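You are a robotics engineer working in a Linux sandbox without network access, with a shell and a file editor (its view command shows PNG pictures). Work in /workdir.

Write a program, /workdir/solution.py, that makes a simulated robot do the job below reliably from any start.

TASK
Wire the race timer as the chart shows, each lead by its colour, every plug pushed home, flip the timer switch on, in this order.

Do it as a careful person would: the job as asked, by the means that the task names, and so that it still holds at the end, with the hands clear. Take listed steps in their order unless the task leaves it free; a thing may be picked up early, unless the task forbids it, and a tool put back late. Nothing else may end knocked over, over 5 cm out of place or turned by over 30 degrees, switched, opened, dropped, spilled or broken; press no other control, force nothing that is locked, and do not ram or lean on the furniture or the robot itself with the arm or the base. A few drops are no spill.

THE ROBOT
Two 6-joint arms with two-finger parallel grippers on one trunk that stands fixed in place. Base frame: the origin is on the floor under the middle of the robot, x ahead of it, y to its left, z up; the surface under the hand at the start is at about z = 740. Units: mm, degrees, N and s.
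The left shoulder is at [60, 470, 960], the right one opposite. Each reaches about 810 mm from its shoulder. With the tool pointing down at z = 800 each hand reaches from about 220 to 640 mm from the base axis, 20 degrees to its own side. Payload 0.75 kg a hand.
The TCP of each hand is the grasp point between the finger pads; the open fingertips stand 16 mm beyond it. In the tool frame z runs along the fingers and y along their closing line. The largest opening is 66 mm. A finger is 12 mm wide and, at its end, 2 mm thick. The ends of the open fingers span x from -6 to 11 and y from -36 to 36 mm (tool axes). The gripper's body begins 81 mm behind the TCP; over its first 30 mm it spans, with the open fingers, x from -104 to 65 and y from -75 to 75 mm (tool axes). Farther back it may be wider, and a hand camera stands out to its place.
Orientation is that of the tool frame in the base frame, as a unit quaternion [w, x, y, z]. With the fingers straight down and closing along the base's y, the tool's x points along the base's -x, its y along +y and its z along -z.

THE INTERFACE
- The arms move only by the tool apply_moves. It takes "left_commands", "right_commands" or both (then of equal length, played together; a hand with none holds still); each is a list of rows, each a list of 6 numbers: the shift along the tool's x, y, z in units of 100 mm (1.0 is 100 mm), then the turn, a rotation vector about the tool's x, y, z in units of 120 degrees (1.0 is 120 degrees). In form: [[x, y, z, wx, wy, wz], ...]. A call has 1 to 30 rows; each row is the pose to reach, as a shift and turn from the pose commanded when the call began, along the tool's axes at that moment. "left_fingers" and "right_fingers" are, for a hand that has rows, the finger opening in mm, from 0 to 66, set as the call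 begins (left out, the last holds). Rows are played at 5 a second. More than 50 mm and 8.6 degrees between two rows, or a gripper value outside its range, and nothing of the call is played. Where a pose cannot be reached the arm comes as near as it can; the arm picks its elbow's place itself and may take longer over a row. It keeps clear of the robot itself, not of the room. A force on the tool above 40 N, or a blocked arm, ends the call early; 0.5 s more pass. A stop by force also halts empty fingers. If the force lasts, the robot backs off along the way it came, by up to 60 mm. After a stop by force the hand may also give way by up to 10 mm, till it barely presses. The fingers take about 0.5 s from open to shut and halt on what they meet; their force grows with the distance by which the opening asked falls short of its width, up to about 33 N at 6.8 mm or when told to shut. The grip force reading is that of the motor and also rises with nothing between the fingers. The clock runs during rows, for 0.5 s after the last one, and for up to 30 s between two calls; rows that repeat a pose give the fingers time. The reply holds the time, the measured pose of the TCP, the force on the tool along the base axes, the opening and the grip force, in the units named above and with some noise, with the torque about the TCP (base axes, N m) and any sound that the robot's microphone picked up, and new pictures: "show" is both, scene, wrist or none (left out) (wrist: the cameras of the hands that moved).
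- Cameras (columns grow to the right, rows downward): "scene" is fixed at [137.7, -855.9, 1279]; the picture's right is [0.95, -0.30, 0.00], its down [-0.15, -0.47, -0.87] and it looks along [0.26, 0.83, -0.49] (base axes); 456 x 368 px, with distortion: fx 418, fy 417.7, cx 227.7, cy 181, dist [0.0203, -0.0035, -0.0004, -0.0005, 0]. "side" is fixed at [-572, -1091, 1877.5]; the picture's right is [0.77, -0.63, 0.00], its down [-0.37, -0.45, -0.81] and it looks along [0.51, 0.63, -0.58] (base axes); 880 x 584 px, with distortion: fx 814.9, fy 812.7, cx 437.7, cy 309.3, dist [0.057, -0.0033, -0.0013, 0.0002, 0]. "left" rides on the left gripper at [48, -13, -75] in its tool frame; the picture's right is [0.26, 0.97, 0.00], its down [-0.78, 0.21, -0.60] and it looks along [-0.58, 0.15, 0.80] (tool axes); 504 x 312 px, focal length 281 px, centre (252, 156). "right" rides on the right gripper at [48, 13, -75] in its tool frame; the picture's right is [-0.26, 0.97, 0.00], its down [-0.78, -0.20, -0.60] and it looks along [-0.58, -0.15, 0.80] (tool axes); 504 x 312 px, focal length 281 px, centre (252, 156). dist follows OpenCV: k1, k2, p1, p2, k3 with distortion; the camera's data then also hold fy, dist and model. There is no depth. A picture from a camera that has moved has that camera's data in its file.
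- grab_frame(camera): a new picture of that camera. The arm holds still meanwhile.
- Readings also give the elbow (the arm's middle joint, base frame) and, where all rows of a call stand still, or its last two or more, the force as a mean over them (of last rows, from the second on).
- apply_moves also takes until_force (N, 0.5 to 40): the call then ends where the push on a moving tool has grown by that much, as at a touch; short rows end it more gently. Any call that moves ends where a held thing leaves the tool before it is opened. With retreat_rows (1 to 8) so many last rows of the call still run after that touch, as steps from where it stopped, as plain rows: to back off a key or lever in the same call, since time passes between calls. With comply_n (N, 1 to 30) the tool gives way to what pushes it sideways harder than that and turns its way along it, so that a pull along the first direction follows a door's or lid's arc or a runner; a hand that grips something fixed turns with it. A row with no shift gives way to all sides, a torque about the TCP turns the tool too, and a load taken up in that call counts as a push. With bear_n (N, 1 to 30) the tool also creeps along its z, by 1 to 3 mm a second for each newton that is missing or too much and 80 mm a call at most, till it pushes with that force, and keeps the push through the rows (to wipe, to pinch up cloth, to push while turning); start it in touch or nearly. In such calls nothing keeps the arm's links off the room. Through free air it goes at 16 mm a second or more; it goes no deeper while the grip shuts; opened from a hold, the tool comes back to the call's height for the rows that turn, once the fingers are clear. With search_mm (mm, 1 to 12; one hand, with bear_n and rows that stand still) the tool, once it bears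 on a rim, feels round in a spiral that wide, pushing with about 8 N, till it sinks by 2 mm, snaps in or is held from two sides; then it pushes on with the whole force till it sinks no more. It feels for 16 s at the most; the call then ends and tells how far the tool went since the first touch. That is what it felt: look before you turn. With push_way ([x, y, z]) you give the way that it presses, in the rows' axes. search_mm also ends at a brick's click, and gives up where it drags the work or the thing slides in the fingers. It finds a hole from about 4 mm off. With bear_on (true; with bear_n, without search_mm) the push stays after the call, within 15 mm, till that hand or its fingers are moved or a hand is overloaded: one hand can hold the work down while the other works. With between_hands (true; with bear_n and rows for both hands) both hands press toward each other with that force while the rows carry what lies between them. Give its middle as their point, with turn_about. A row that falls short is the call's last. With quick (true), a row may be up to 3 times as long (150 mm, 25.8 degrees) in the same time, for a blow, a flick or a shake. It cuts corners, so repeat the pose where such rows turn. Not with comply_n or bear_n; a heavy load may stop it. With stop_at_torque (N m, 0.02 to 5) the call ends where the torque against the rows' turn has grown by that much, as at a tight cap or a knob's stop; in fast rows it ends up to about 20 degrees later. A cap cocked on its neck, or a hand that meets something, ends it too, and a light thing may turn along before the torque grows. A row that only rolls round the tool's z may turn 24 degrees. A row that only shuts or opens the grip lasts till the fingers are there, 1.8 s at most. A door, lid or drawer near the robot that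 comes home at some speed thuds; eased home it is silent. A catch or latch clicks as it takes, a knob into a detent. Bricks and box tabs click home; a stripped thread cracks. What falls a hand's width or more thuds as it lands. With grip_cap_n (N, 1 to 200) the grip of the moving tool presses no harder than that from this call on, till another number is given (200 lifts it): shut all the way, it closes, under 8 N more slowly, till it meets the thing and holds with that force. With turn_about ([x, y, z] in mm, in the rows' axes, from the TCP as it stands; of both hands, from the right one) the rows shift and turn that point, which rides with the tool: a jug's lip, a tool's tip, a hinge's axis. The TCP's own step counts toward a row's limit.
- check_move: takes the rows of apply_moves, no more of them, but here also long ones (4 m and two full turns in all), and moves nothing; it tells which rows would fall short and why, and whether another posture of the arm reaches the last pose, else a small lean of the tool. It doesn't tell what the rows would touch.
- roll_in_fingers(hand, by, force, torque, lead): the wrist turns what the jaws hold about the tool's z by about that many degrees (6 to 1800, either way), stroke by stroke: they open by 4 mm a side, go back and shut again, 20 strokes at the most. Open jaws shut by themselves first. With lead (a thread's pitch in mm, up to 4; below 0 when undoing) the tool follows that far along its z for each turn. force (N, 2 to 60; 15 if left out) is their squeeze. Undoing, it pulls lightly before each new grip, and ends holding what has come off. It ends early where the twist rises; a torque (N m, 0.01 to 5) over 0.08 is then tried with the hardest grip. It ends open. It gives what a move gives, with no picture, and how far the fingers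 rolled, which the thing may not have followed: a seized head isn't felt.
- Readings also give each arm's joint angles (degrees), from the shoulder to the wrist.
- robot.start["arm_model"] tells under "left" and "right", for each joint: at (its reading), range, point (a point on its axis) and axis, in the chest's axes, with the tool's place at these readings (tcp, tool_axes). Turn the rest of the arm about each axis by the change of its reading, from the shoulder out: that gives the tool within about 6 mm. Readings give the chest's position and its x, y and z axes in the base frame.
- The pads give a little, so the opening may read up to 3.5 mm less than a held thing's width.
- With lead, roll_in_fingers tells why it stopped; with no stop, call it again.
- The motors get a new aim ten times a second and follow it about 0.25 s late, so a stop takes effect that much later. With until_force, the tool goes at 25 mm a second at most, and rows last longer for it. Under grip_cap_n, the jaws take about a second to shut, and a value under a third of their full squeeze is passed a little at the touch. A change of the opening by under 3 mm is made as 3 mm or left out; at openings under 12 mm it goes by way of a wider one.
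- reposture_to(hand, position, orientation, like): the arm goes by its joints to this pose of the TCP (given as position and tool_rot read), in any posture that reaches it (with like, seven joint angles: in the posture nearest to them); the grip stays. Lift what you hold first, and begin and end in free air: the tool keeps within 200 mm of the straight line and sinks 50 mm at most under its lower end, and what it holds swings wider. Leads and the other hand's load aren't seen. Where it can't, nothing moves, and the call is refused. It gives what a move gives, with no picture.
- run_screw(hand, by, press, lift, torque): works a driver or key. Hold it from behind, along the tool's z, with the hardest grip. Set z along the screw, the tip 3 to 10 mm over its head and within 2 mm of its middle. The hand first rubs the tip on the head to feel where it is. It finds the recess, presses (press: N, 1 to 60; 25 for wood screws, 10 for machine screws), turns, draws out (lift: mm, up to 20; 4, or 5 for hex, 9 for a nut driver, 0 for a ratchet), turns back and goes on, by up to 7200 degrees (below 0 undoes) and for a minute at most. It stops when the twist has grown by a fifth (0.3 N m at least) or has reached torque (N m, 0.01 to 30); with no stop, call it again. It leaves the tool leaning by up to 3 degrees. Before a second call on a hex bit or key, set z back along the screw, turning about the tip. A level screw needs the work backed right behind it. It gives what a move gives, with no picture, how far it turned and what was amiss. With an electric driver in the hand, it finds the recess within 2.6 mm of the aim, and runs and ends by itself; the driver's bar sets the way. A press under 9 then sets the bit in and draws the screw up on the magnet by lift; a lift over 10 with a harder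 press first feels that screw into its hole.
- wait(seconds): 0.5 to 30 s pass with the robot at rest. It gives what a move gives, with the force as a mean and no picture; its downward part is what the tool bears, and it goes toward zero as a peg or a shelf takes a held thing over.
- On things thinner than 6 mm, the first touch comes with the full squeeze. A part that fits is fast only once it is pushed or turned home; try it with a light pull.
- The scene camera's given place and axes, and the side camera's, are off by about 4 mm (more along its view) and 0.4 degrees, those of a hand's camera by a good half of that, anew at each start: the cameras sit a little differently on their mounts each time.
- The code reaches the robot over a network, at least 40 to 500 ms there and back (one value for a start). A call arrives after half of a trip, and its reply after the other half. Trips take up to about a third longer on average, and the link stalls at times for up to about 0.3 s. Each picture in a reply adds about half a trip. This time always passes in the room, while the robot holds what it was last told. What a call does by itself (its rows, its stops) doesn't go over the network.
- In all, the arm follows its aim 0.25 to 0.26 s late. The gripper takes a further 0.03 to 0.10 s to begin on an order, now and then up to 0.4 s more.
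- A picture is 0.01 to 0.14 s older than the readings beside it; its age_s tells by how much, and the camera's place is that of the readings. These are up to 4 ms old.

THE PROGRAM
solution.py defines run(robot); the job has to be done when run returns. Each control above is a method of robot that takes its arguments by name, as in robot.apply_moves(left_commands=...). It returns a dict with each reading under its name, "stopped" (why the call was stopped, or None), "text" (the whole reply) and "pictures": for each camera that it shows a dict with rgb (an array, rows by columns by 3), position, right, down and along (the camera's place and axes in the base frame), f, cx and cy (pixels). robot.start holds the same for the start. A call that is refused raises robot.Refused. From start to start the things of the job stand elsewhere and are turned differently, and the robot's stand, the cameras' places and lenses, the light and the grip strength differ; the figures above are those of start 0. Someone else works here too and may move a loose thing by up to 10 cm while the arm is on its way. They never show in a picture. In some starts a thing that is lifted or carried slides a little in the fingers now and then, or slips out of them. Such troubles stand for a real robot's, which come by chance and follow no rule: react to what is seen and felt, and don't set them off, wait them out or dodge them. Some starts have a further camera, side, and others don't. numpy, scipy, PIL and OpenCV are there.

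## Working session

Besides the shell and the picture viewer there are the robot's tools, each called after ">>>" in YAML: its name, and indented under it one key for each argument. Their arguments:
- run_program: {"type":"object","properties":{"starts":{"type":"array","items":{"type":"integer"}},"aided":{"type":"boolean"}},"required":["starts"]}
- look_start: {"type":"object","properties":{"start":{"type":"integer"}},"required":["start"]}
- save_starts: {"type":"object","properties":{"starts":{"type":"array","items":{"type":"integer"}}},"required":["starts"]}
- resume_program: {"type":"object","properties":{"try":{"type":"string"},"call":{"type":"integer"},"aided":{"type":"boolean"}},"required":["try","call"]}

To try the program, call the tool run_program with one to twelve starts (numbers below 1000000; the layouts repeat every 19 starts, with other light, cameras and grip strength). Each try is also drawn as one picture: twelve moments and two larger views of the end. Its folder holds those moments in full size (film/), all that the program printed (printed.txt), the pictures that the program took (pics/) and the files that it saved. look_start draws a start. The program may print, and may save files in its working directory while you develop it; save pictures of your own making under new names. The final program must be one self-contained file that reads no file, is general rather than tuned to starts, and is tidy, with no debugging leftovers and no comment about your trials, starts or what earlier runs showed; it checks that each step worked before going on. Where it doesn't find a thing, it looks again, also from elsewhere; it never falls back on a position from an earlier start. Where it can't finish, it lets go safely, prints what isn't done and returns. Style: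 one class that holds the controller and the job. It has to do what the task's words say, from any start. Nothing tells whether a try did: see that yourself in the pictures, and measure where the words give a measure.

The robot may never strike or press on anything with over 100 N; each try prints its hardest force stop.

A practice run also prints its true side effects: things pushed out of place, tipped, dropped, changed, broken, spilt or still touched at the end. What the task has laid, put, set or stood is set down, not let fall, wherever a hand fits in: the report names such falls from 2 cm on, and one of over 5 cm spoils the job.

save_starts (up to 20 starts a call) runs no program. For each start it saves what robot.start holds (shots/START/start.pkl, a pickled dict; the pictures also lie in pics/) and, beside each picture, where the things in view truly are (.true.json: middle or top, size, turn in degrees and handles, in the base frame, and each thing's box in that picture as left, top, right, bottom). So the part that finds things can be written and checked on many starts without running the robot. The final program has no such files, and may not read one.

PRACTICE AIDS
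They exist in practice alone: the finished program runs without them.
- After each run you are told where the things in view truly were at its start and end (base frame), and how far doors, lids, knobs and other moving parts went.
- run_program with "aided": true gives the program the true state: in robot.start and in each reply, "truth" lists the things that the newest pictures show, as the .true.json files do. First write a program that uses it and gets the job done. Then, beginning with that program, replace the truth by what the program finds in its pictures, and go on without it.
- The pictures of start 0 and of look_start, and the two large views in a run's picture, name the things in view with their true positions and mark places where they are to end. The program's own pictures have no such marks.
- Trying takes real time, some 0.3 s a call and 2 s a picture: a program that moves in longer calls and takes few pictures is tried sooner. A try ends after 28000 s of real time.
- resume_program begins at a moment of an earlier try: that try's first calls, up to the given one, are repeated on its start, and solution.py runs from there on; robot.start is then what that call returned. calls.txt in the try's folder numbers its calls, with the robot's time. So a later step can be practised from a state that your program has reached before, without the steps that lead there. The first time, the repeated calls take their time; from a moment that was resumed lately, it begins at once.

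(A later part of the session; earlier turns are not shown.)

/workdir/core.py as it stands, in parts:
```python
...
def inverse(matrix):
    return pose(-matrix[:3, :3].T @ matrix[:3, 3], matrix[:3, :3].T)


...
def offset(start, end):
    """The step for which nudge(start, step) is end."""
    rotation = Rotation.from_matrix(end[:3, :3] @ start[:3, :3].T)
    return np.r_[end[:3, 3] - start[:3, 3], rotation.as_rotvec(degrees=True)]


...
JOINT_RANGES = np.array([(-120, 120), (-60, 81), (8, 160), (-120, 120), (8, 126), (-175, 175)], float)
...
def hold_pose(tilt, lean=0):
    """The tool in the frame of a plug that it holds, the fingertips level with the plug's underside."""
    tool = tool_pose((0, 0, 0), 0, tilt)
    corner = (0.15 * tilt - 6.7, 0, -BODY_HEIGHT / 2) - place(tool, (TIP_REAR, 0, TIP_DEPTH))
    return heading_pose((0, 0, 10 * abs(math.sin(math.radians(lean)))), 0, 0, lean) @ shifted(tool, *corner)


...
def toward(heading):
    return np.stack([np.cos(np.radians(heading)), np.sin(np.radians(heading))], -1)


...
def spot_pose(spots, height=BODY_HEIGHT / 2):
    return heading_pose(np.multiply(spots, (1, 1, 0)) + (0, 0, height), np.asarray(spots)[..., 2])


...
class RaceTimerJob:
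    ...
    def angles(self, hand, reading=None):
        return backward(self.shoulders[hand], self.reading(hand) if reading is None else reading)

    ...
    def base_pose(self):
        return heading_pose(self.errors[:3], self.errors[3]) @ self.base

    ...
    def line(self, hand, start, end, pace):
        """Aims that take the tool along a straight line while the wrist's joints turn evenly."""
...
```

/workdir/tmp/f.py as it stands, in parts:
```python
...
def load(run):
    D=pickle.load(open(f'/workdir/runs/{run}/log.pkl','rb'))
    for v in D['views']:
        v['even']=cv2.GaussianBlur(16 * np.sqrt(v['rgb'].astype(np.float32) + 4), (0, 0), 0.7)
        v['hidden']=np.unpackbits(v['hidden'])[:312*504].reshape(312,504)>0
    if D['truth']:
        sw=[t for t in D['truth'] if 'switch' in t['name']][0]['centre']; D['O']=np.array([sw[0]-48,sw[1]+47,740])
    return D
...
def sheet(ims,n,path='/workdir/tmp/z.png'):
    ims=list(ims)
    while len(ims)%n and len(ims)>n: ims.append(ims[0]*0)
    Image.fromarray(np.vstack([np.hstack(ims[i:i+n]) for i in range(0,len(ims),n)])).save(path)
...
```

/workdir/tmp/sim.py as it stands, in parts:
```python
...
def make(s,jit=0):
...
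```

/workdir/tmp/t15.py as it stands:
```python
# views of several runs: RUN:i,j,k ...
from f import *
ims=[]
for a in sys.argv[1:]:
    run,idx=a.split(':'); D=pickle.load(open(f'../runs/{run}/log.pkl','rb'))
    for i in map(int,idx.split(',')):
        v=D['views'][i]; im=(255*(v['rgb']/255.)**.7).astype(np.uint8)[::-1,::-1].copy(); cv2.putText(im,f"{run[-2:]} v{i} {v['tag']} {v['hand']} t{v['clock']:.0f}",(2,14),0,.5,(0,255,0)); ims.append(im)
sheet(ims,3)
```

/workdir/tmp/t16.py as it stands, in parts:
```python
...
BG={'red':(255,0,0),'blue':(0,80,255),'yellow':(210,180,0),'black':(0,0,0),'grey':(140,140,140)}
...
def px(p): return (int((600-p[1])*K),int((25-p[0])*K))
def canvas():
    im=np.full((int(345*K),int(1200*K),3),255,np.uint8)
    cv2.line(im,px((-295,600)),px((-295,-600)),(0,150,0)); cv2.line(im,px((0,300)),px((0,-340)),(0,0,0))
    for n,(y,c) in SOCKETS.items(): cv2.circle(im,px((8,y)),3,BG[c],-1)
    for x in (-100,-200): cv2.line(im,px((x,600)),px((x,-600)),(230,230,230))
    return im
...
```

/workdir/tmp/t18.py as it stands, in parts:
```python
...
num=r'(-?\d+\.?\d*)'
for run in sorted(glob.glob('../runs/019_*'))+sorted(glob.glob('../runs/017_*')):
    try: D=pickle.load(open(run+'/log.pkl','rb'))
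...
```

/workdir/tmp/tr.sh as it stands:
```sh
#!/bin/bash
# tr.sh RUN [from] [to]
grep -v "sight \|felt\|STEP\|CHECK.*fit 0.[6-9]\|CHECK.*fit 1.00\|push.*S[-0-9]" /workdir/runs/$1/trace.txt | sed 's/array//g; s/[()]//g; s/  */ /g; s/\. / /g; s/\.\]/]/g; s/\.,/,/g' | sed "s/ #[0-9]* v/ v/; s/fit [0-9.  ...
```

```bash
cd /workdir && for s in 62 63 64 66; do echo == $s; W=150 tmp/tr.sh 020_start$s 1 200 | grep -v "held w\|push \| put " | head -46; done
```

```text
== 62
[85 v20] pick yellow left t 14 -> None cost 9.1 q 1.00 crowd 1.9 [-116.3 99.7] 95
[141 v27] pick blue right t 14 -> finish lane 2 cost 3.6 q 0.99 crowd 0.0 [-125.4 -268.7] -92
[219 v38] IN finish lane 2
[243 v43] pick yellow left t 14 -> None cost 10.0 q 1.00 crowd 0.0 [-84.9 312.3] 84
[288 v49] pick blue left t 20 lean -10 -> timer lane 2 cost 7.8 q 0.98 crowd 1.2 [-23.7 37.6] 69
[346 v56] IN timer lane 2
[346 v56] pick red left t 14 -> None cost 10.0 q 0.96 crowd 0.2 [-123.5 22.8] -85
[386 v62] pick red right t 14 -> finish lane 1 cost 5.5 q 0.97 crowd 0.6 [-203.3 -47.4] -85
[471 v73] IN finish lane 1
[487 v77] pick red left t 14 lean 10 -> timer lane 1 cost 4.6 q 0.94 crowd 1.4 [-170.7 83.7] 103
[539 v82] IN timer lane 1
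[548 v85] pick grey right t 8 -> screen cost 14.4 q 0.82 crowd 0.9 [-131.9 -37 ] -178
[621 v90] back True -32.5
[639 v91] back True -34.5
[657 v92] IN screen
[677 v98] pick yellow left t 14 -> timer gate cost 1.3 q 0.99 crowd 0.0 [-49.6 129.6] -97
[732 v103] IN timer gate
[736 v104] pick yellow left t 8 -> gate box cost 1.1 q 0.99 crowd 0.0 [-100.3 366.3] 75
[788 v109] IN gate box
[788 v109] pick black right t 14 lean 10 -> None cost 7.4 q 0.98 crowd 0.0 [-236 -141.7] 88
[836 v114] pick black left t 14 -> battery cost 1.1 q 0.99 crowd 0.0 [-172.7 -1.7] 81
[899 v121] IN battery
[902 v122] pick black left t 14 -> timer power cost 1.2 q 0.97 crowd 0.0 [-197.7 3.8] -117
[958 v128] IN timer power
[958 v128] INSPECT
[987 v138] INSPECT
[1017 v148] INSPECT
[1044 v157] END ['grey', [-112, -82]]
== 63
[85 v19] pick yellow left t 14 -> None cost 7.6 q 0.99 crowd 0.3 [-86.2 131.1] 65
[156 v27] pick black right t 36 -> None cost 18.2 q 0.98 crowd 1.1 [-181.6 -155.1] 113
[216 v33] pick black left t 14 -> None cost 7.6 q 0.99 crowd 0.0 [-222.1 200.3] 80
[270 v40] pick blue right t 14 -> finish lane 2 cost 2.4 q 0.98 crowd 1.1 [-185.7 -325.2] -88
[356 v51] IN finish lane 2
[366 v53] pick blue right t 20 -> timer lane 2 cost 3.8 q 0.95 crowd 3.1 [-174 38.9] 99
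[393 v55] SETBACK the fingers shut to 17.4 mm on the blue plug
[404 v56] pick blue right t 28 -> timer lane 2 cost 6.3 q 0.97 crowd 4.2 [-178.4 35.7] 97
[430 v58] SETBACK the fingers shut to 17.2 mm on the blue plug
[449 v60] pick blue right t 14 -> timer lane 2 cost 9.3 q 0.98 crowd 4.3 [-180.9 35.4] 96
[510 v66] IN timer lane 2
[520 v68] pick red left t 14 -> None cost 18.0 q 1.00 crowd 0.0 [-158.3 353.8] 69
[565 v74] pick red left t 14 -> None cost 13.0 q 0.98 crowd 3.2 [-126.4 115.2] -77
[584 v76] SETBACK the fingers came down on something at the red plug
[598 v78] pick red left t 20 -> None cost 15.5 q 0.96 crowd 2.9 [-126.2 113.9] -78
[617 v80] SETBACK the fingers came down on something at the red plug
[631 v82] pick red left t 8 -> None cost 18.0 q 0.97 crowd 2.7 [-125.7 111.5] -80
[649 v84] SETBACK the fingers came down on something at the red plug
[664 v86] pick red left t 14 -> None cost 21.0 q 0.98 crowd 2.6 [-125.5 110.5] -80
[682 v88] SETBACK the fingers came down on something at the red plug
[697 v90] pick red left t 28 -> None cost 23.4 q 0.96 crowd 2.6 [-125.1 109.4] -81
[716 v92] SETBACK the fingers came down on something at the red plug
[731 v94] pick red left t 20 -> None cost 25.9 q 0.97 crowd 2.4 [-124.5 108 ] -83
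[750 v96] SETBACK the fingers came down on something at the red plug
[765 v98] pick red left t 8 -> None cost 28.8 q 0.96 crowd 2.7 [-124.3 107.7] -85
[784 v100] SETBACK the fingers came down on something at the red plug
[798 v102] pick red left t 20 -> None cost 29.6 q 0.97 crowd 0.0 [-209.6 517.7] 90
[841 v107] pick red left t 20 -> None cost 24.9 q 0.99 crowd 0.0 [-230 487.2] 93
[883 v112] pick red left t 20 -> None cost 27.7 q 0.99 crowd 0.0 [-177.9 486.1] 68
[936 v119] pick red left t 20 -> None cost 24.7 q 0.97 crowd 0.0 [-230.8 487.6] 96
[978 v124] pick red left t 20 -> None cost 26.0 q 1.00 crowd 0.0 [-183 484.2] 70
[1021 v129] pick red left t 14 -> None cost 23.9 q 0.97 crowd 0.0 [-231.1 485.3] 96
[1063 v134] pick red left t 20 -> None cost 25.2 q 0.99 crowd 0.0 [-179.2 484.4] 70
[1106 v139] pick red left t 14 -> None cost 23.4 q 0.97 crowd 0.0 [-230.8 485.4] 98
[1147 v144] pick red left t 14 -> None cost 21.8 q 0.97 crowd 0.0 [-212.8 485.9] 94
[1189 v149] pick red left t 14 -> None cost 20.4 q 0.97 crowd 0.0 [-211.1 484.5] 95
[1235 v155] pick red left t 14 -> None cost 20.7 q 0.97 crowd 0.0 [-209.9 482.2] 97
[1280 v161] pick red left t 20 -> None cost 20.4 q 0.99 crowd 0.0 [-180.4 483.2] 75
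[1321 v166] pick red left t 20 -> None cost 19.6 q 1.00 crowd 0.0 [-211.2 485.5] 88
[1362 v171] pick red left t 14 -> None cost 20.7 q 0.98 crowd 0.0 [-233.3 483.3] 104
[1408 v177] pick red left t 20 -> None cost 20.8 q 1.00 crowd 0.0 [-178.3 483.3] 73
[1448 v182] pick red left t 20 -> None cost 19.5 q 1.00 crowd 0.0 [-212.6 483.4] 87
[1491 v187] pick red left t 14 -> None cost 20.5 q 0.98 crowd 0.0 [-230.4 483 ] 104
[1525 v190] INSPECT
[1549 v195] pick red left t 20 -> None cost 20.7 q 1.00 crowd 0.0 [-178.1 483.6] 74
[1591 v200] pick red left t 20 -> None cost 19.7 q 1.00 crowd 0.0 [-210.7 484 ] 87
== 64
[110 v22] pick yellow left t 14 -> None cost 6.3 q 0.97 crowd 0.2 [-121.9 264.9] 97
[172 v28] pick black right t 28 -> None cost 11.0 q 0.97 crowd 0.0 [-181.5 -98.4] 105
[230 v33] pick blue right t 8 -> finish lane 2 cost 2.1 q 0.95 crowd 2.0 [ -51.3 -314.2] -88
[252 v35] SETBACK the fingers came down on something at the blue plug
[273 v37] pick blue right t 20 -> timer lane 2 cost 4.2 q 0.97 crowd 0.0 [-66.1 107.3] 91
[294 v39] SETBACK the fingers came down on something at the blue plug
[312 v41] pick blue right t 14 -> finish lane 2 cost 4.8 q 0.97 crowd 1.4 [ -51.3 -314 ] -89
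[336 v43] SETBACK the fingers came down on something at the blue plug
[355 v45] pick blue right t 28 -> timer lane 2 cost 6.9 q 0.96 crowd 0.1 [-71.1 107.1] 95
[379 v47] SETBACK the fingers came down on something at the blue plug
[402 v49] pick blue right t 8 -> finish lane 2 cost 7.5 q 0.97 crowd 1.1 [ -51.2 -314 ] -89
[422 v51] SETBACK the fingers came down on something at the blue plug
[441 v53] pick blue right t 20 -> timer lane 2 cost 9.8 q 0.99 crowd 0.1 [-75.8 106.9] 97
[465 v55] SETBACK the fingers came down on something at the blue plug
[487 v57] pick blue right t 14 -> finish lane 2 cost 10.6 q 0.99 crowd 1.0 [ -51.2 -313.9] -88
[508 v59] SETBACK the fingers came down on something at the blue plug
[526 v61] pick blue left t 8 -> None cost 12.2 q 0.97 crowd 0.2 [-82.3 105.7] 100
[576 v66] pick blue right t 8 -> finish lane 2 cost 1.3 q 1.00 crowd 0.3 [ -60.3 -246.1] -75
[598 v68] SETBACK the fingers came down on something at the blue plug
[616 v70] pick blue right t 14 -> finish lane 2 cost 4.5 q 1.00 crowd 0.6 [ -60.2 -245.9] -75
[639 v72] SETBACK the fingers came down on something at the blue plug
[658 v74] pick blue left t 14 -> None cost 6.3 q 0.99 crowd 0.1 [-145.1 164.3] 82
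[707 v79] pick blue right t 8 -> finish lane 2 cost 2.7 q 0.99 crowd 3.2 [ -81 -172.5] -76
[728 v81] SETBACK the fingers came down on something at the blue plug
[746 v83] pick blue right t 14 -> finish lane 2 cost 5.8 q 0.99 crowd 3.2 [ -81.1 -172.3] -76
[770 v85] SETBACK the fingers came down on something at the blue plug
[787 v87] pick blue left t 14 -> None cost 8.6 q 0.97 crowd 0.0 [-143.9 241.2] 78
[838 v92] pick blue right t 8 -> finish lane 2 cost 2.5 q 0.97 crowd 0.8 [-80.6 -19.9] -96
[860 v94] SETBACK the fingers came down on something at the blue plug
[866 v94] INSPECT
[866 v94] INSPECT
[866 v94] INSPECT
[871 v94] END ['red', [-135, 509], 'red', [-196, 85], 'black', [-231, 247], 'black', [-211, -21], 'grey', [-23, 319], 'grey', [-37, 46], 'blue', [-58,
== 66
[80 v19] pick black right t 8 -> None cost 12.2 q 0.94 crowd 0.0 [-182.6 -175.6] 88
[128 v24] pick yellow left t 20 lean -10 -> None cost 15.4 q 0.97 crowd 0.8 [-24.8 87.1] 85
[143 v25] #69 142.6 l aim-read [0 0 0] true [-15.7 90.1 81.9] F [-4.2, 3.9, 1.7] w 28.9 stopped in row 12 left hand: the force on the tool passed its 
[143 v25] SETBACK the left arm was stopped near its goal
[161 v27] pick yellow left t 14 lean -10 -> None cost 17.6 q 0.99 crowd 0.0 [-25 87.2] 87
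[226 v37] pick blue right t 14 -> finish lane 2 cost 4.6 q 0.99 crowd 0.0 [ -67.7 -203.3] -75
[308 v48] IN finish lane 2
[321 v51] pick blue right t 20 -> timer lane 2 cost 2.4 q 0.96 crowd 1.8 [-170.9 28.7] 90
[380 v57] IN timer lane 2
[380 v57] pick red left t 14 -> None cost 9.9 q 0.98 crowd 0.0 [-121.4 66.7] -81
[428 v63] pick red right t 14 -> finish lane 1 cost 6.4 q 1.00 crowd 2.2 [-172.3 -39.8] -75
[516 v74] IN finish lane 1
[532 v78] pick red left t 14 -> timer lane 1 cost 4.8 q 0.92 crowd 3.0 [-154.6 89.2] 100
[589 v84] IN timer lane 1
[605 v89] pick grey left t 14 -> None cost 7.4 q 0.99 crowd 0.0 [-70.4 109.1] -95
[691 v100] pick grey left t 14 -> None cost 12.2 q 0.83 crowd 2.4 [-125.1 166.8] 78
[718 v103] #346 717.5 l aim-read [0 0 0] true [-200.9 275.8 27.6] F [-1.1, 0.2, 3.8] w 16.7 stopped in row 12 left hand: the force on the tool passed 
[718 v103] SETBACK the left arm was stopped near its goal
[722 v103] #348 721.8 l aim-read [0 0 0] true [-200.9 276.2 27.6] F [-0.4, -0.1, 5.8] w 16.7 stopped in row 12 left hand: the force on the tool passed
[742 v106] pick yellow left t 14 -> None cost 19.5 q 0.97 crowd 0.1 [-193.8 271 ] 88
[762 v108] SETBACK the fingers came down on something at the yellow plug
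[778 v110] pick yellow left t 20 -> None cost 22.0 q 0.97 crowd 0.2 [-194.5 270.6] 89
[800 v112] SETBACK the fingers came down on something at the yellow plug
[820 v114] pick yellow left t 8 -> None cost 24.7 q 0.97 crowd 0.4 [-194.8 270.2] 91
[836 v116] #402 836.5 l aim-read [0 0 0] true [-192.9 264.9 25.8] F [-0.5, 0.0, 4.2] w 28.9 stopped in row 13 left hand: the force on the tool passed 
[836 v116] SETBACK the left arm was stopped near its goal
[856 v118] pick yellow left t 28 -> None cost 25.8 q 0.99 crowd 3.3 [-141.3 -80.2] -127
[911 v125] pick grey left t 14 -> None cost 9.0 q 0.85 crowd 0.0 [-194.4 10.4] -108
[990 v139] pick grey right t 8 -> screen cost 2.2 q 0.92 crowd 0.0 [-174.8 -2.2] -77
[1015 v142] SETBACK the grey plug sits too far forward or back in the fingers
[1047 v145] pick yellow right t 8 lean 10 -> None cost 23.9 q 0.88 crowd 2.8 [-178.5 -295.5] -139
[1069 v147] #516 1069.1 r aim-read [0 0 0] true [-180.7 -285.9 28.4] F [1.0, -0.2, -0.4] w 1.9 stopped in row 1 right hand: the force on the tool pass
[1070 v147] SETBACK the fingers shut to 1.9 mm on the yellow plug
[1093 v150] pick black left t 8 lean 10 -> None cost 8.5 q 1.00 crowd 0.0 [-222.4 36.5] 68
[1103 v151] SETBACK the black plug is not where it was seen
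[1126 v156] pick yellow right t 14 lean 10 -> None cost 68.5 q 0.96 crowd 0.0 [-255.7 -253.5] 108
[1142 v158] SETBACK the fingers came down on something at the yellow plug
[1152 v159] pick yellow right t 20 lean 10 -> None cost 71.4 q 0.93 crowd 0.4 [-254.9 -252.9] 106
[1170 v161] SETBACK the fingers came down on something at the yellow plug
[1180 v162] pick yellow right t 14 lean 10 -> None cost 73.8 q 0.97 crowd 0.6 [-255 -253.3] 108
[1198 v164] SETBACK the fingers came down on something at the yellow plug
[1207 v165] pick yellow right t 20 lean 10 -> None cost 76.7 q 0.98 crowd 0.4 [-254.8 -253 ] 107
[1226 v167] SETBACK the fingers came down on something at the yellow plug
[1231 v167] INSPECT
[1242 v171] INSPECT
[1254 v175] INSPECT
```

```bash
cd /workdir/tmp && export OMP_NUM_THREADS=1 OPENBLAS_NUM_THREADS=1 && cat > t23.py <<'E'
# calls in a time range: RUN t0 t1
from f import *
run=sys.argv[1]; D=pickle.load(open(f'../runs/{run}/log.pkl','rb'))
for h,aim,rd,tool,r,n in D['calls']:
    if float(sys.argv[2])<=r['clock']<=float(sys.argv[3]):
        print(n,'%.1f'%r['clock'],h[0],'aim-read',offset(rd,aim)[:3],'true',tool[:3,3],'read',rd[:3,3],'F',r[h+'_force'],'w',r[h+'_gripper_width'],(r['stopped'] or '')[:150])
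E
python t23.py 020_start64 195 256; python t23.py 020_start63 565 590; python t23.py 020_start66 138 146;python t23.py 020_start66 710 725; python t15.py 020_start64:34,35,39 020_start63:75,76,78 020_start66:25,103,108
```

```text
80 195.9 r aim-read [-1.4 -2.1 -6.6] true [-182.6 -102.9   17. ] read [ 295.6 -170.4  758.9] F [-3.9, -5.8, 11.2] w 28.1 
81 197.5 r aim-read [0.3 0.1 0.3] true [-182.8 -102.9   17. ] read [ 295.4 -170.4  758.9] F [-2.5, -2.0, 1.6] w 28.7 
82 199.3 r aim-read [0.1 0.1 0.1] true [-182.6 -102.9   17.2] read [ 295.6 -170.4  759.1] F [-0.2, -0.3, 0.1] w 11.9 
83 201.4 r aim-read [-1.2 -0.1  3.8] true [-183.2 -102.8   54.9] read [ 295.4 -170.6  796.5] F [2.6, 2.0, -3.1] w 11.9 
85 207.3 r aim-read [-2.7  1.3  1.9] true [-225.2  234.7   52.1] read [258.8 165.  790.3] F [-1.9, -7.4, 0.4] w 11.9 
86 209.7 r aim-read [  2.6  -7.8 -28.3] true [-230.7  240.    35.8] read [253.3 170.3 773.9] F [-0.5, -2.4, 3.9] w 11.9 
87 211.1 r aim-read [ 1.5  0.5 -4. ] true [-231.8  240.8   44.8] read [252.2 171.1 783. ] F [0.5, 0.3, -2.6] w 11.9 
88 213.0 r aim-read [ 2.1  0.3 -5. ] true [-232.4  240.9   45.8] read [251.6 171.3 784. ] F [1.2, 3.8, -2.5] w 25.7 
89 215.4 r aim-read [1.7 0.1 0.9] true [-231.7  243.1  124.3] read [252.6 174.1 862.5] F [1.1, 1.0, -2.4] w 25.7 
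90 220.1 r aim-read [ -1.1  -5.5 -17.9] true [-196.7 -331.3  242.4] read [ 284.2 -398.8  984.9] F [3.2, 1.4, 0.0] w 25.7 
91 222.9 l aim-read [ 0.3 -2.6 -1.7] true [-266.6  239.6  166.7] read [213.4 173.  910.5] F [-3.1, 3.4, -0.5] w 65.7 
93 226.9 l aim-read [ 0.2  2.7 -0.2] true [-193.7  464.4  225. ] read [287.  395.9 966.9] F [2.6, -1.0, 1.0] w 65.7 
94 230.0 r aim-read [  1.6  -1.6 -21.9] true [-240.6  -22.9  186.5] read [242.6 -92.4 928.2] F [-3.5, -4.4, -0.2] w 66.0 
98 241.3 r aim-read [ -3.2 -10.  -25.2] true [ -49.8 -280.2  112.4] read [ 429.5 -348.   853.7] F [0.7, -0.2, 2.5] w 66.0 
100 245.9 r aim-read [ -5.  -11.8 -24.8] true [ -51.5 -302.7   56.8] read [ 427.  -370.5  798.5] F [0.8, 0.8, 2.5] w 29.0 
102 250.4 r aim-read [ -5.  -12.4 -24.9] true [ -52.6 -313.3   16.1] read [ 425.4 -381.1  757.9] F [-3.6, -0.3, 8.6] w 23.4 
103 251.8 r aim-read [  2.1  -6.9 -12.8] true [ -54.5 -306.3   29.5] read [ 423.6 -374.1  771.3] F [-0.3, -1.4, -2.9] w 23.8 
104 253.2 r aim-read [  1.7  -6.9 -12.7] true [ -56.1 -299.3   42.8] read [ 422.2 -367.1  784.6] F [-0.4, -0.3, -2.0] w 23.8 
105 254.8 r aim-read [  1.2  -6.3 -13.6] true [ -57.3 -292.9   56.9] read [ 421.2 -360.7  798.7] F [1.3, 0.3, -2.4] w 23.8 
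258 565.3 l aim-read [-3.2  0.3 -2. ] true [-208.4    1.6  165.6] read [321.3 -13.8 910.5] F [-6.3, 7.6, -0.5] w 65.8 
262 574.0 l aim-read [-2.   3.1 -5.6] true [-130.3  142.6   92.4] read [398.7 126.  835.2] F [-0.2, 0.5, 1.7] w 65.8 
264 578.6 l aim-read [-2.8  1.1 -5. ] true [-127.3  119.3   34.4] read [403.2 104.1 778.6] F [0.6, -0.1, 1.6] w 28.9 
266 582.8 l aim-read [ -5.6   4.4 -18.4] true [-124.9  113.1   27.9] read [405.9  98.2 772.2] F [-6.3, 7.9, 21.0] w 23.1 
267 584.0 l aim-read [ 0.6 -0.2  1.4] true [-125.   112.8   28.5] read [405.8  97.9 772.8] F [0.3, -0.7, 0.3] w 23.9 
268 585.3 l aim-read [ 0.7 -0.6  1.8] true [-125.2  112.9   28.7] read [405.6  98.  773. ] F [-1.2, 0.7, -1.1] w 23.9 
269 586.5 l aim-read [ 0.8 -0.4  1.9] true [-125.5  112.8   28.8] read [405.3  97.9 773.1] F [0.9, 0.0, 0.3] w 23.9 
270 588.0 l aim-read [ 2.  -0.9  1.7] true [-126.7  113.4   29. ] read [404.1  98.4 773.3] F [-2.6, 1.9, -0.5] w 27.8 
271 590.0 l aim-read [ 3.8 -2.  10.4] true [-126.   114.3   90.5] read [404.2  98.5 834.7] F [-0.9, 0.3, -2.8] w 27.8 
67 138.7 l aim-read [-0.5 -1.9 -3.4] true [-29.9  60.   88.8] read [451.   95.3 831.6] F [-3.2, 3.9, 0.2] w 66.1 
69 142.6 l aim-read [0. 0. 0.] true [-15.7  90.1  81.9] read [465.4 121.9 827.3] F [-4.2, 3.9, 1.7] w 28.9 stopped in row 12 (left hand): the force on the tool passed its limit at 45 N (the readings are from after the stop); the commanded pose is now the me
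70 143.7 l aim-read [ 0.5 -0.7  3. ] true [-15.7  90.1  82. ] read [465.4 122.  827.4] F [1.2, -3.3, 1.2] w 28.9 
71 144.9 l aim-read [ 0.5 -0.6  3.1] true [-15.7  90.1  82.1] read [465.4 122.  827.4] F [2.3, -3.1, 0.1] w 28.9 
343 710.9 l aim-read [ 1.2 -3.4  7.5] true [-122.3  162.7   56.6] read [360.4 197.6 800.8] F [1.3, -1.0, -3.1] w 16.7 
345 714.1 l aim-read [-3.2  1.2  1.4] true [-201.9  279.    56.5] read [281.9 315.3 800.9] F [2.2, -2.2, -2.3] w 16.7 
346 717.5 l aim-read [0. 0. 0.] true [-200.9  275.8   27.6] read [282.4 311.8 771.9] F [-1.1, 0.2, 3.8] w 16.7 stopped in row 12 (left hand): the force on the tool passed its limit at 46 N (the readings are from after the stop); the commanded pose is now the me
347 718.6 l aim-read [-0.1  0.   0. ] true [-200.8  275.8   27.6] read [282.5 311.8 771.9] F [-1.4, 1.4, 1.6] w 16.7 
348 721.8 l aim-read [0. 0. 0.] true [-200.9  276.2   27.6] read [282.5 312.3 772. ] F [-0.4, -0.1, 5.8] w 16.7 stopped in row 12 (left hand): the force on the tool passed its limit at 43 N (the readings are from after the stop); the commanded pose is now the me
349 723.0 l aim-read [-0.1 -0.  -0.1] true [-200.8  276.2   27.7] read [282.6 312.3 772.1] F [-0.9, 1.5, 3.8] w 16.7 
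350 724.6 l aim-read [-0.3 -0.6 -0.9] true [-200.6  276.8   28.5] read [282.8 312.9 772.9] F [-0.3, 0.2, 8.1] w 27.7 
```

View /workdir/tmp/z.png

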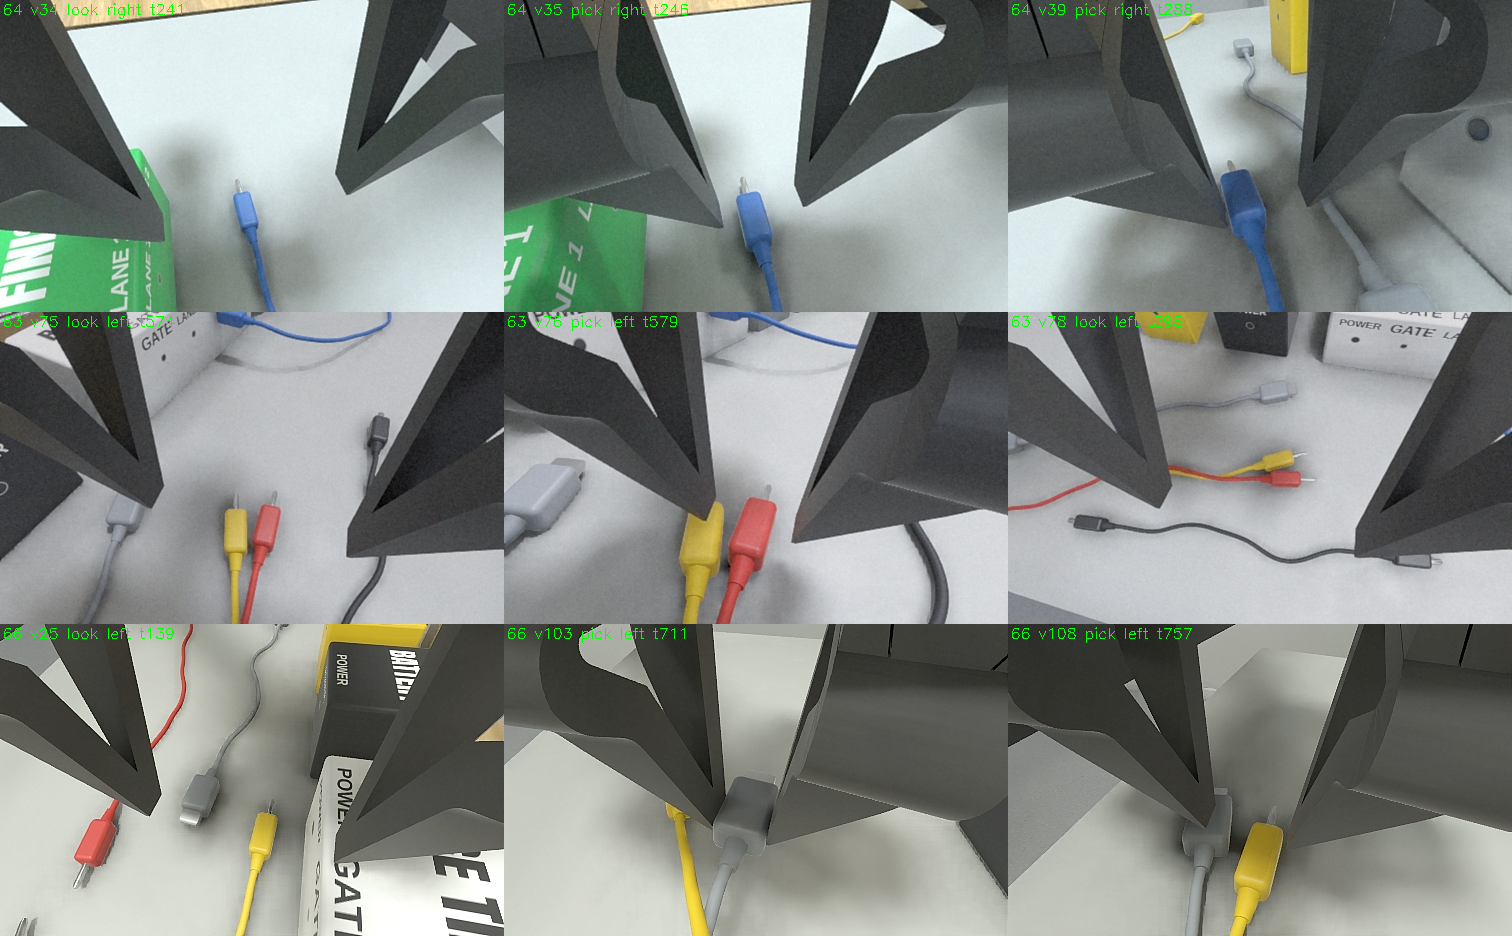

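```bash
cd /workdir/tmp && cat > t24.py <<'E'
from f import *
import glob,re,collections
C=collections.Counter(); ex={}
for run in sorted(glob.glob('../runs/0[12]*/log.pkl')):
    if run<'../runs/019': continue
    D=pickle.load(open(run,'rb'))
    for h,aim,rd,tool,r,n in D['calls']:
        for l in r['text'].split('\n'):
            if l.startswith(('left_','right_','chest','clock')): continue
            k=re.sub(r'-?[\d.]+','#',l).replace('left','H').replace('right','H'); C[k]+=1; ex.setdefault(k,[]).append((run[8:19],n,l,np.round(offset(rd,aim)[:3]),np.round(tool[:3,3])))
for k,c in C.most_common(): 
    print(c,k[:400]); 
    if 'short' in k or 'near' in k:
        for e in ex[k][:12]: print('     ',e[0],e[1],re.findall(r'-?[\d.]+\d',e[2]),e[3],e[4])
E
python t24.py
```

```text
9946 H joints allow a turn about the tool's z of: [#, #]
1968 stops so far: #, the hardest at # N
303 stops so far: #
148 heard: snap
13 stopped in row # (H hand): the force on the tool passed its limit at # N (the readings are from after the stop); the commanded pose is now the measured one
11 stopped in row # (H hand): the arm was blocked; the commanded pose is now the measured one
10 H hand out of reach, approached as far as the arm can: row # (row #: joint # at its end (# is at the shoulder); short by # mm and # degrees)
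      019_start40 420 ['5.0', '0.0'] [  9.  12. -22.] [-37.   0. 130.]
      019_start40 536 ['18', '18', '3.0', '0.0'] [-1.  3.  4.] [-49.  28.  93.]
      019_start43 932 ['16', '16', '3.0', '0.0'] [  3.   3. -10.] [-70. -15.  84.]
      019_start43 1514 ['16', '16', '7.0', '1.0'] [ -1.  -5. -18.] [ 59.  64. 104.]
      019_start46 876 ['20', '20', '3.0', '5.0'] [ -4.  -3. -12.] [-94. 100.  98.]
      019_start46 908 ['10', '10', '2.0', '4.0'] [-11.  -4. -66.] [-16. 124.  96.]
      019_start46 913 ['10.0', '1.0'] [  2.   0. -28.] [-15. 131. 215.]
      019_start46 915 ['12.0', '1.0'] [ 1. -0. -3.] [-15. 132. 214.]
      019_start46 977 ['10', '10', '11.0', '1.0'] [-21. -12. -73.] [ 17. 131.  87.]
      019_start46 984 ['28.0', '2.0'] [-2. -3. -6.] [ -3. 179. 169.]
10 heard: click
5 H hand out of reach, approached as far as the arm can: row # (row #: the arm is stretched; short by # mm and # degrees)
      019_start40 21 ['3.0', '0.0'] [-4. -3. -3.] [-198.   13.  203.]
      019_start43 797 ['11', '11', '5.0', '2.0'] [-2. -5.  2.] [-158.  -83.  199.]
      019_start47 44 ['3.0', '0.0'] [-1.  2. -0.] [-195.   -6.  202.]
      020_start59 160 ['15', '15', '4.0', '0.0'] [-4.  3. -1.] [-179.   13.  159.]
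      020_start66 627 ['22.0', '0.0'] [-148. -435.   99.] [-44.   2. 124.]
4 heard: pop
3 H hand out of reach, approached as far as the arm can: row # (row #: the arm would meet the robot's body; short by # mm and # degrees)
      020_start64 86 ['6.0', '0.0'] [  3.  -8. -28.] [-231.  240.   36.]
      020_start66 494 ['7.0', '0.0'] [ -1. -10.  -8.] [-238. -544.   27.]
      020_start66 553 ['10', '10', '11.0', '1.0'] [ -0.  -6. -24.] [-252. -257.   49.]
2 heard: pop, pop
1 heard: pop, thud
1 heard: thud
1 heard: thud, thud, thud
```

```bash
cd /workdir/tmp && cat t16.py && python t16.py
```

```text
from f import *
import json,glob
def truth(s):
    T={}
    for f in glob.glob(f'/workdir/shots/{s}/pics/*.true.json'):
        d=json.load(open(f)); d=d if isinstance(d,list) else d.get('things',d)
        for t in d: T[(t['name'],tuple(t['centre']))]=t
    return list(T.values())
def layout(s):
    T=truth(s); sw=[t for t in T if 'switch' in t['name']][0]['centre']; O=np.array([sw[0]-48,sw[1]+47,740])
    return O,{c:[(np.array(t['centre'])-O,t['yaw']+90) for t in T if t['name']==c+' plug'] for c in PLUGS}
BG={'red':(255,0,0),'blue':(0,80,255),'yellow':(210,180,0),'black':(0,0,0),'grey':(140,140,140)}
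K=.4
def px(p): return (int((600-p[1])*K),int((25-p[0])*K))
def canvas():
    im=np.full((int(345*K),int(1200*K),3),255,np.uint8)
    cv2.line(im,px((-295,600)),px((-295,-600)),(0,150,0)); cv2.line(im,px((0,300)),px((0,-340)),(0,0,0))
    for n,(y,c) in SOCKETS.items(): cv2.circle(im,px((8,y)),3,BG[c],-1)
    for x in (-100,-200): cv2.line(im,px((x,600)),px((x,-600)),(230,230,230))
    return im
if __name__=='__main__':
    ims=[]
    for s in range(19):
        O,L=layout(s); im=canvas(); cv2.putText(im,f"{s} {O[0]:.0f},{O[1]:.0f}",(2,12),0,.4,(0,0,0))
        for c,P in L.items():
            if len(P)==2: cv2.line(im,px(P[0][0]),px(P[1][0]),BG[c],1,cv2.LINE_AA)
            for p,h in P:
                d=np.array([np.cos(np.radians(h)),np.sin(np.radians(h)),0]); cv2.line(im,px(p-13*d),px(p+15*d),BG[c],4)
        ims.append(im)
    sheet(ims,3)
```

View /workdir/tmp/z.png

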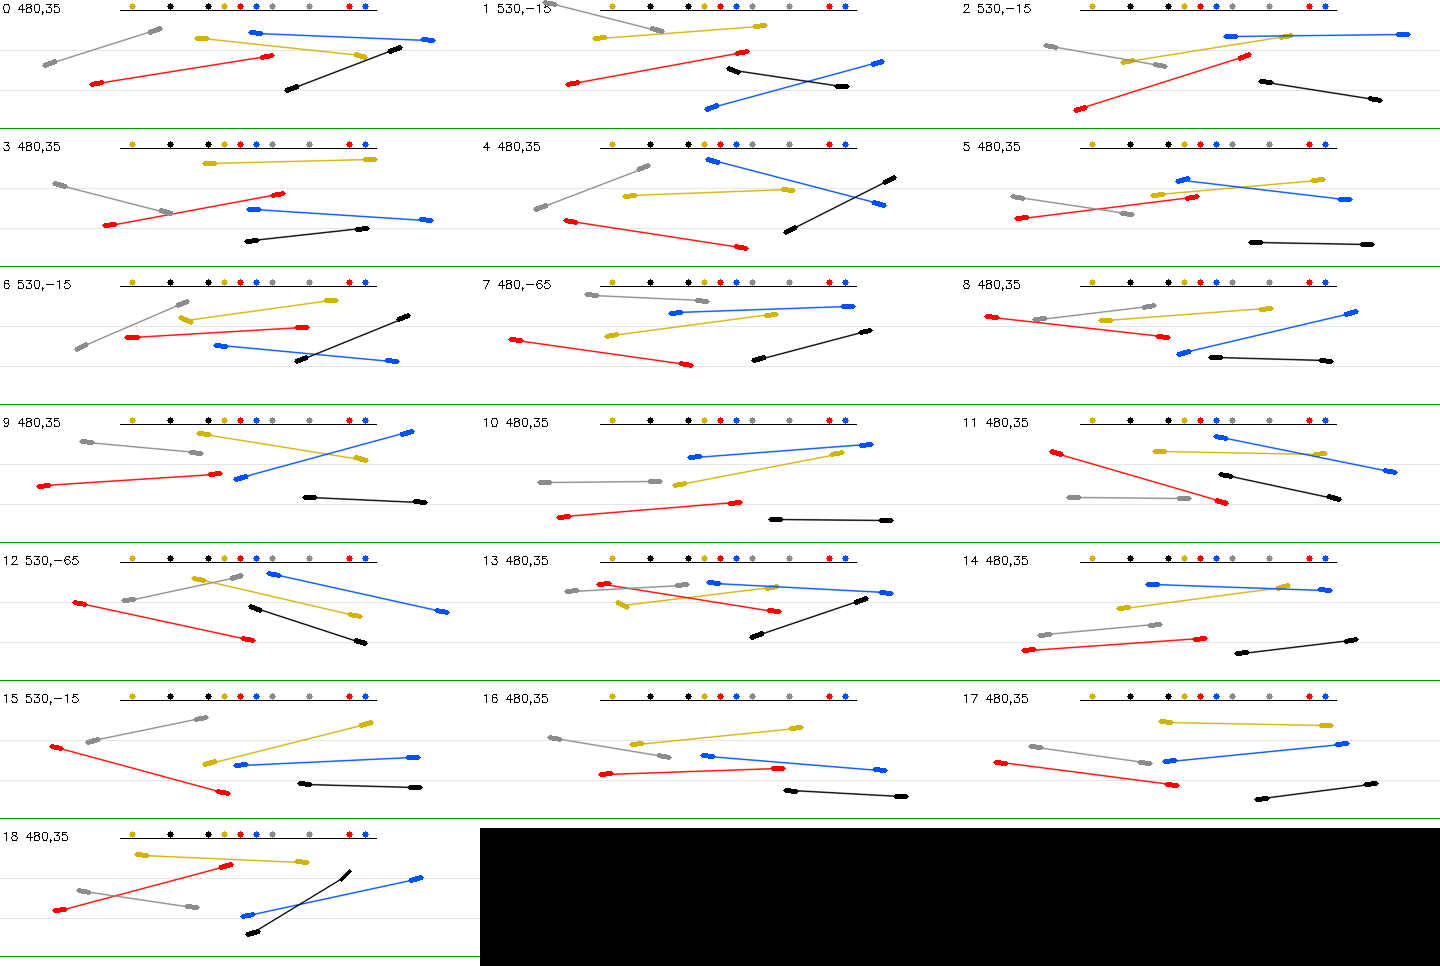

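```bash
cd /workdir/tmp && cat > t25.py <<'E'
# steps of a run from above: RUN from to
from t16 import *
def step(run,n):
    d=pickle.load(open(f'../runs/{run}/s{n}.pkl','rb')); im=canvas(); m=d['move']
    for c,cord in d['cords'].items(): cv2.polylines(im,[np.array([px(p) for p in cord])],False,BG[c],1,cv2.LINE_AA)
    for c,p,h,t in d['T']:
        cv2.line(im,px(p[:2]-13*toward(h)),px(p[:2]+15*toward(h)),BG[c],4)
    for c,E in d['ends'].items():
        for e in E:
            if 'socket' not in e and d['filled'] is not None and any(SOCKETS[k][1]==c and k not in d['filled'] for k in SOCKETS): cv2.circle(im,px(e['pose'][:2,3]),9,BG[c] if e['quality']>0 else (255,0,255),1)
    if m:
        for k,col in((0,(255,0,255)),(-1,(0,200,200))): cv2.polylines(im,[np.array([px(p) for p in m['shapes'][:,k]])],False,col,1,cv2.LINE_AA)
        cv2.putText(im,f"{run[-2:]}.{n} {m['plug']['colour']} {m['hand'][0]} {m['socket'] or ''} {m['cost']:.0f}",(2,134),0,.4,(0,0,0))
    return im
ims=[]
for a in sys.argv[1:]:
    run,r=a.split(':'); lo,hi=map(int,r.split('-')); ims+=[step(run,n) for n in range(lo,hi+1)]
sheet(ims,3)
E
python t25.py 020_start62:1-9 020_start58:1-9 020_start63:4-9
```

```text
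(no output)
```

View /workdir/tmp/z.png

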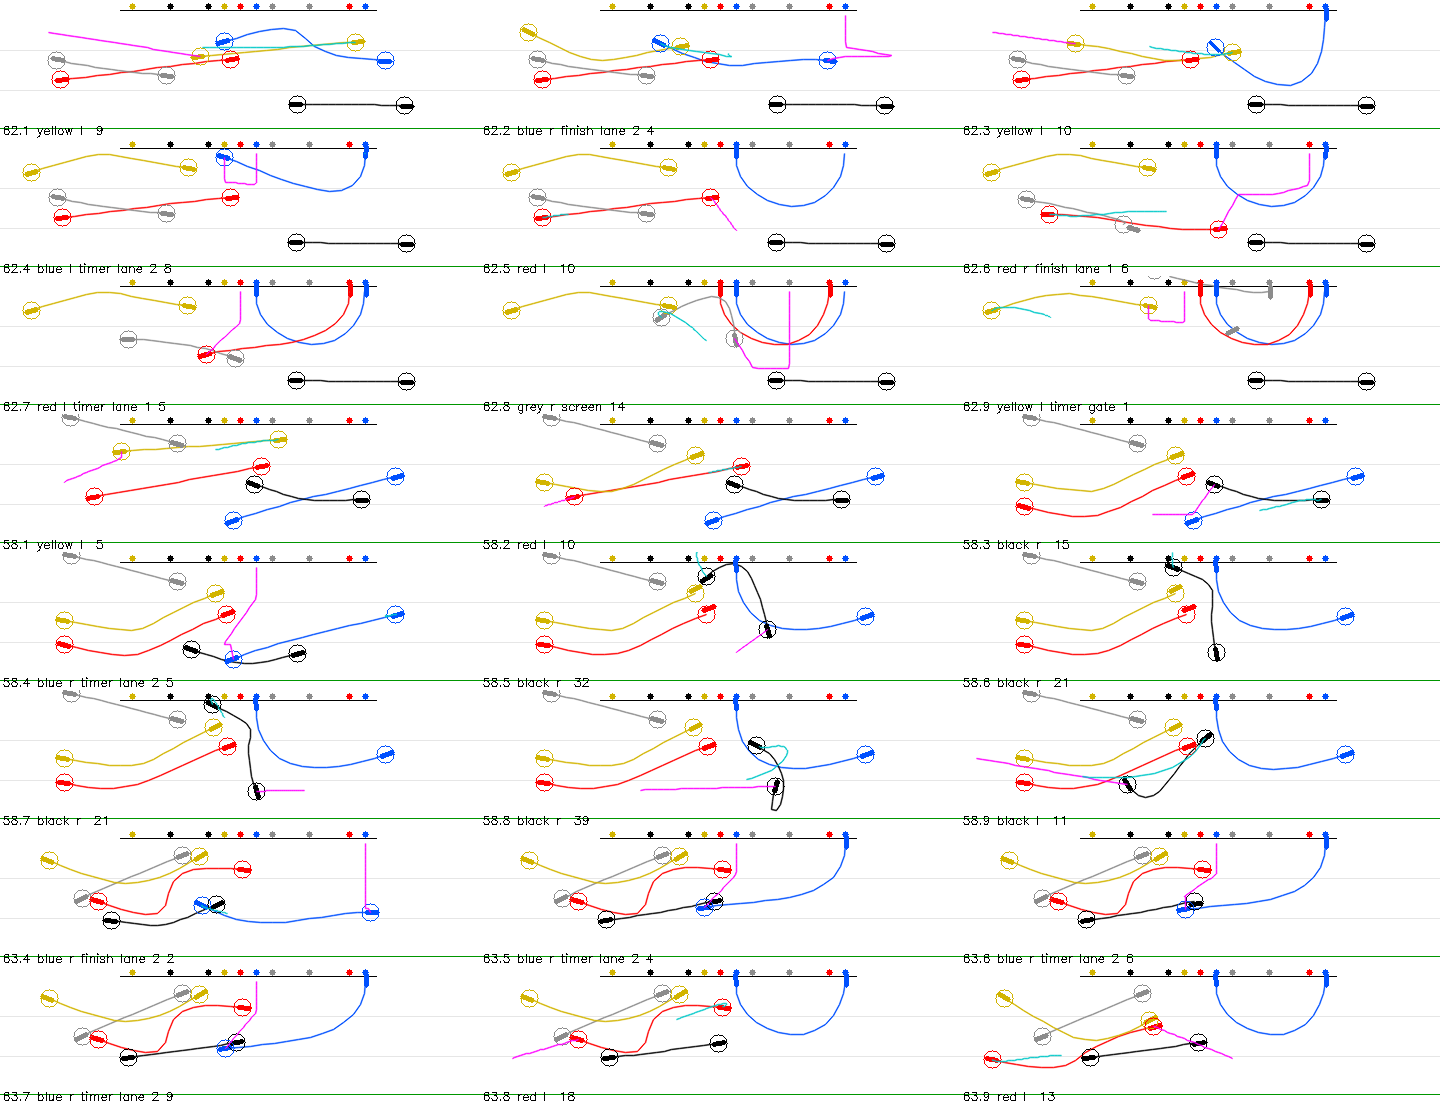

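```bash
cd /workdir/tmp && cat > t26.py <<'E'
from sim import *
for s in (0,1,7):
  j=make(s)
  print('layout',s)
  for hand in ('right',):
    for H in (250,400):
      for head in (-90,0,75):
        print(hand,'H',H,'heading',head,'tilt 14; rows x=-100,-200; y from -550 to 100')
        for x in (-100,-200):
            ys=np.arange(-550,101,50); tools=spot_pose(np.c_[np.full(len(ys),x),ys,np.full(len(ys),head)],H)@hold_pose(14)
            A=j.angles(hand,inverse(j.base_pose())@tools); room=np.minimum(A-JOINT_RANGES[:,0],JOINT_RANGES[:,1]-A)*(1,2,1,1,1,1)
            print('   ',' '.join('%3d/%d'%(r.min(),r.argmin()) for r in room))
E
python t26.py | head -40; python -c "
import pickle
d=pickle.load(open('/workdir/runs/020_start57/s1.pkl','rb')); print(d['ncall'],[(p['colour'],p['pose'][:2,3].round(),round(p['quality'],2)) for p in d['loose']])"
```

```text
layout 0
right H 250 heading -90 tilt 14; rows x=-100,-200; y from -550 to 100
     48/4  46/4  44/4  42/4  39/4  36/4  33/4  28/4  21/4   3/2  -8/2  -8/2  -8/2  -8/2
     44/2  44/4  42/4  41/4  39/4  34/5  30/5  26/5  23/5  21/5   9/4  -8/2  -8/2  -8/2
right H 250 heading 0 tilt 14; rows x=-100,-200; y from -550 to 100
     53/2  52/2  53/2  55/4  56/4  58/4  57/4  54/4  50/4  44/4  25/2  -8/2  -8/2  -8/2
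     38/2  37/2  38/2  41/2  45/2  51/2  57/4  55/4  52/4  48/4  42/4  23/2  -8/2  -8/2
right H 250 heading 75 tilt 14; rows x=-100,-200; y from -550 to 100
     48/4  50/4  53/4  55/4  56/4  57/4  58/4  57/4  55/4  51/2  35/2   8/2  -8/2  -8/2
     45/2  42/2  42/2  43/2  46/2  50/2  56/4  56/4  57/4  58/4  54/4  39/2  11/2  -8/2
right H 400 heading -90 tilt 14; rows x=-100,-200; y from -550 to 100
     20/4  18/4  16/4  13/4  10/4   6/4   0/4 -12/4 -11/4  -9/4  -8/4  -8/2  -8/2  -8/2
     19/4  16/4  14/4  12/4  11/4   9/4   6/4   2/4  -7/4 -13/4 -11/4  -9/4  -8/2  -8/2
right H 400 heading 0 tilt 14; rows x=-100,-200; y from -550 to 100
     34/4  34/4  34/4  33/4  32/4  31/4  28/4  24/4  17/4  -8/2  -8/2  -8/2  -8/2  -8/2
     30/4  30/4  30/4  30/4  30/4  29/4  28/4  26/4  22/4  16/4  -8/2  -8/2  -8/2  -8/2
right H 400 heading 75 tilt 14; rows x=-100,-200; y from -550 to 100
     20/4  22/4  24/4  26/4  28/4  29/4  29/4  27/4  23/4  -8/2  -8/2  -8/2  -8/2  -8/2
     17/4  20/4  23/4  26/4  29/4  31/4  32/4  32/4  31/4  27/4  10/2  -8/2  -8/2  -8/2
layout 1
right H 250 heading -90 tilt 14; rows x=-100,-200; y from -550 to 100
     49/4  47/4  45/4  42/4  40/4  37/4  34/4  29/4  23/4  12/2  -8/2  -8/2  -8/2  -8/2
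     51/4  48/4  46/4  44/4  42/4  40/4  38/4  35/4  31/4  25/4  17/4  -8/2  -8/2  -8/2
right H 250 heading 0 tilt 14; rows x=-100,-200; y from -550 to 100
     55/4  54/4  54/4  54/4  55/4  57/4  58/4  56/4  52/4  47/4  32/2   0/2  -8/2  -8/2
     47/2  45/2  44/2  45/2  48/2  52/2  58/2  57/4  55/4  51/4  47/4  38/2   9/2  -8/2
right H 250 heading 75 tilt 14; rows x=-100,-200; y from -550 to 100
     45/4  47/4  49/4  51/4  53/4  54/4  55/4  54/4  53/4  50/4  38/2  17/2  -8/2  -8/2
     45/4  48/4  50/4  50/2  51/2  54/2  58/2  57/4  57/4  58/4  55/4  47/2  28/2  -8/2
right H 400 heading -90 tilt 14; rows x=-100,-200; y from -550 to 100
     20/4  18/4  16/4  14/4  11/4   7/4   0/4 -10/4  -9/4  -8/4  -8/2  -8/2  -8/2  -8/2
     23/4  20/4  18/4  16/4  14/4  11/4   9/4   5/4  -1/4 -13/4 -11/4  -9/4  -8/4  -8/2
right H 400 heading 0 tilt 14; rows x=-100,-200; y from -550 to 100
     33/4  34/4  34/4  34/4  33/4  31/4  29/4  26/4  20/4  -8/2  -8/2  -8/2  -8/2  -8/2
     32/4  33/4  33/4  33/4  32/4  32/4  31/4  29/4  26/4  21/4   6/2  -8/2  -8/2  -8/2
right H 400 heading 75 tilt 14; rows x=-100,-200; y from -550 to 100
     16/4  19/4  21/4  23/4  24/4  25/4  25/4  24/4  21/4  -8/2  -8/2  -8/2  -8/2  -8/2
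     17/4  19/4  22/4  24/4  27/4  29/4  30/4  31/4  30/4  28/4  22/2  -8/2  -8/2  -8/2
layout 7
right H 250 heading -90 tilt 14; rows x=-100,-200; y from -550 to 100
43 [('blue', array([ -75., -462.]), np.float64(1.0)), ('yellow', array([-112., -295.]), np.float64(0.99)), ('red', array([-117.,  -62.]), np.float64(0.99)), ('blue', array([-58., -43.]), np.float64(0.99)), ('black', array([ -99., -384.]), np.float64(0.99)), ('black', array([-193., -131.]), np.float64(0.98)), ('yellow', array([-70.,  90.]), np.float64(0.97)), ('red', array([-183.,  355.]), np.float64(0.96)), ('grey', array([-133.,  480.]), np.float64(0.95)), ('grey', array([-51., 214.]), np.float64(0.94))]
```

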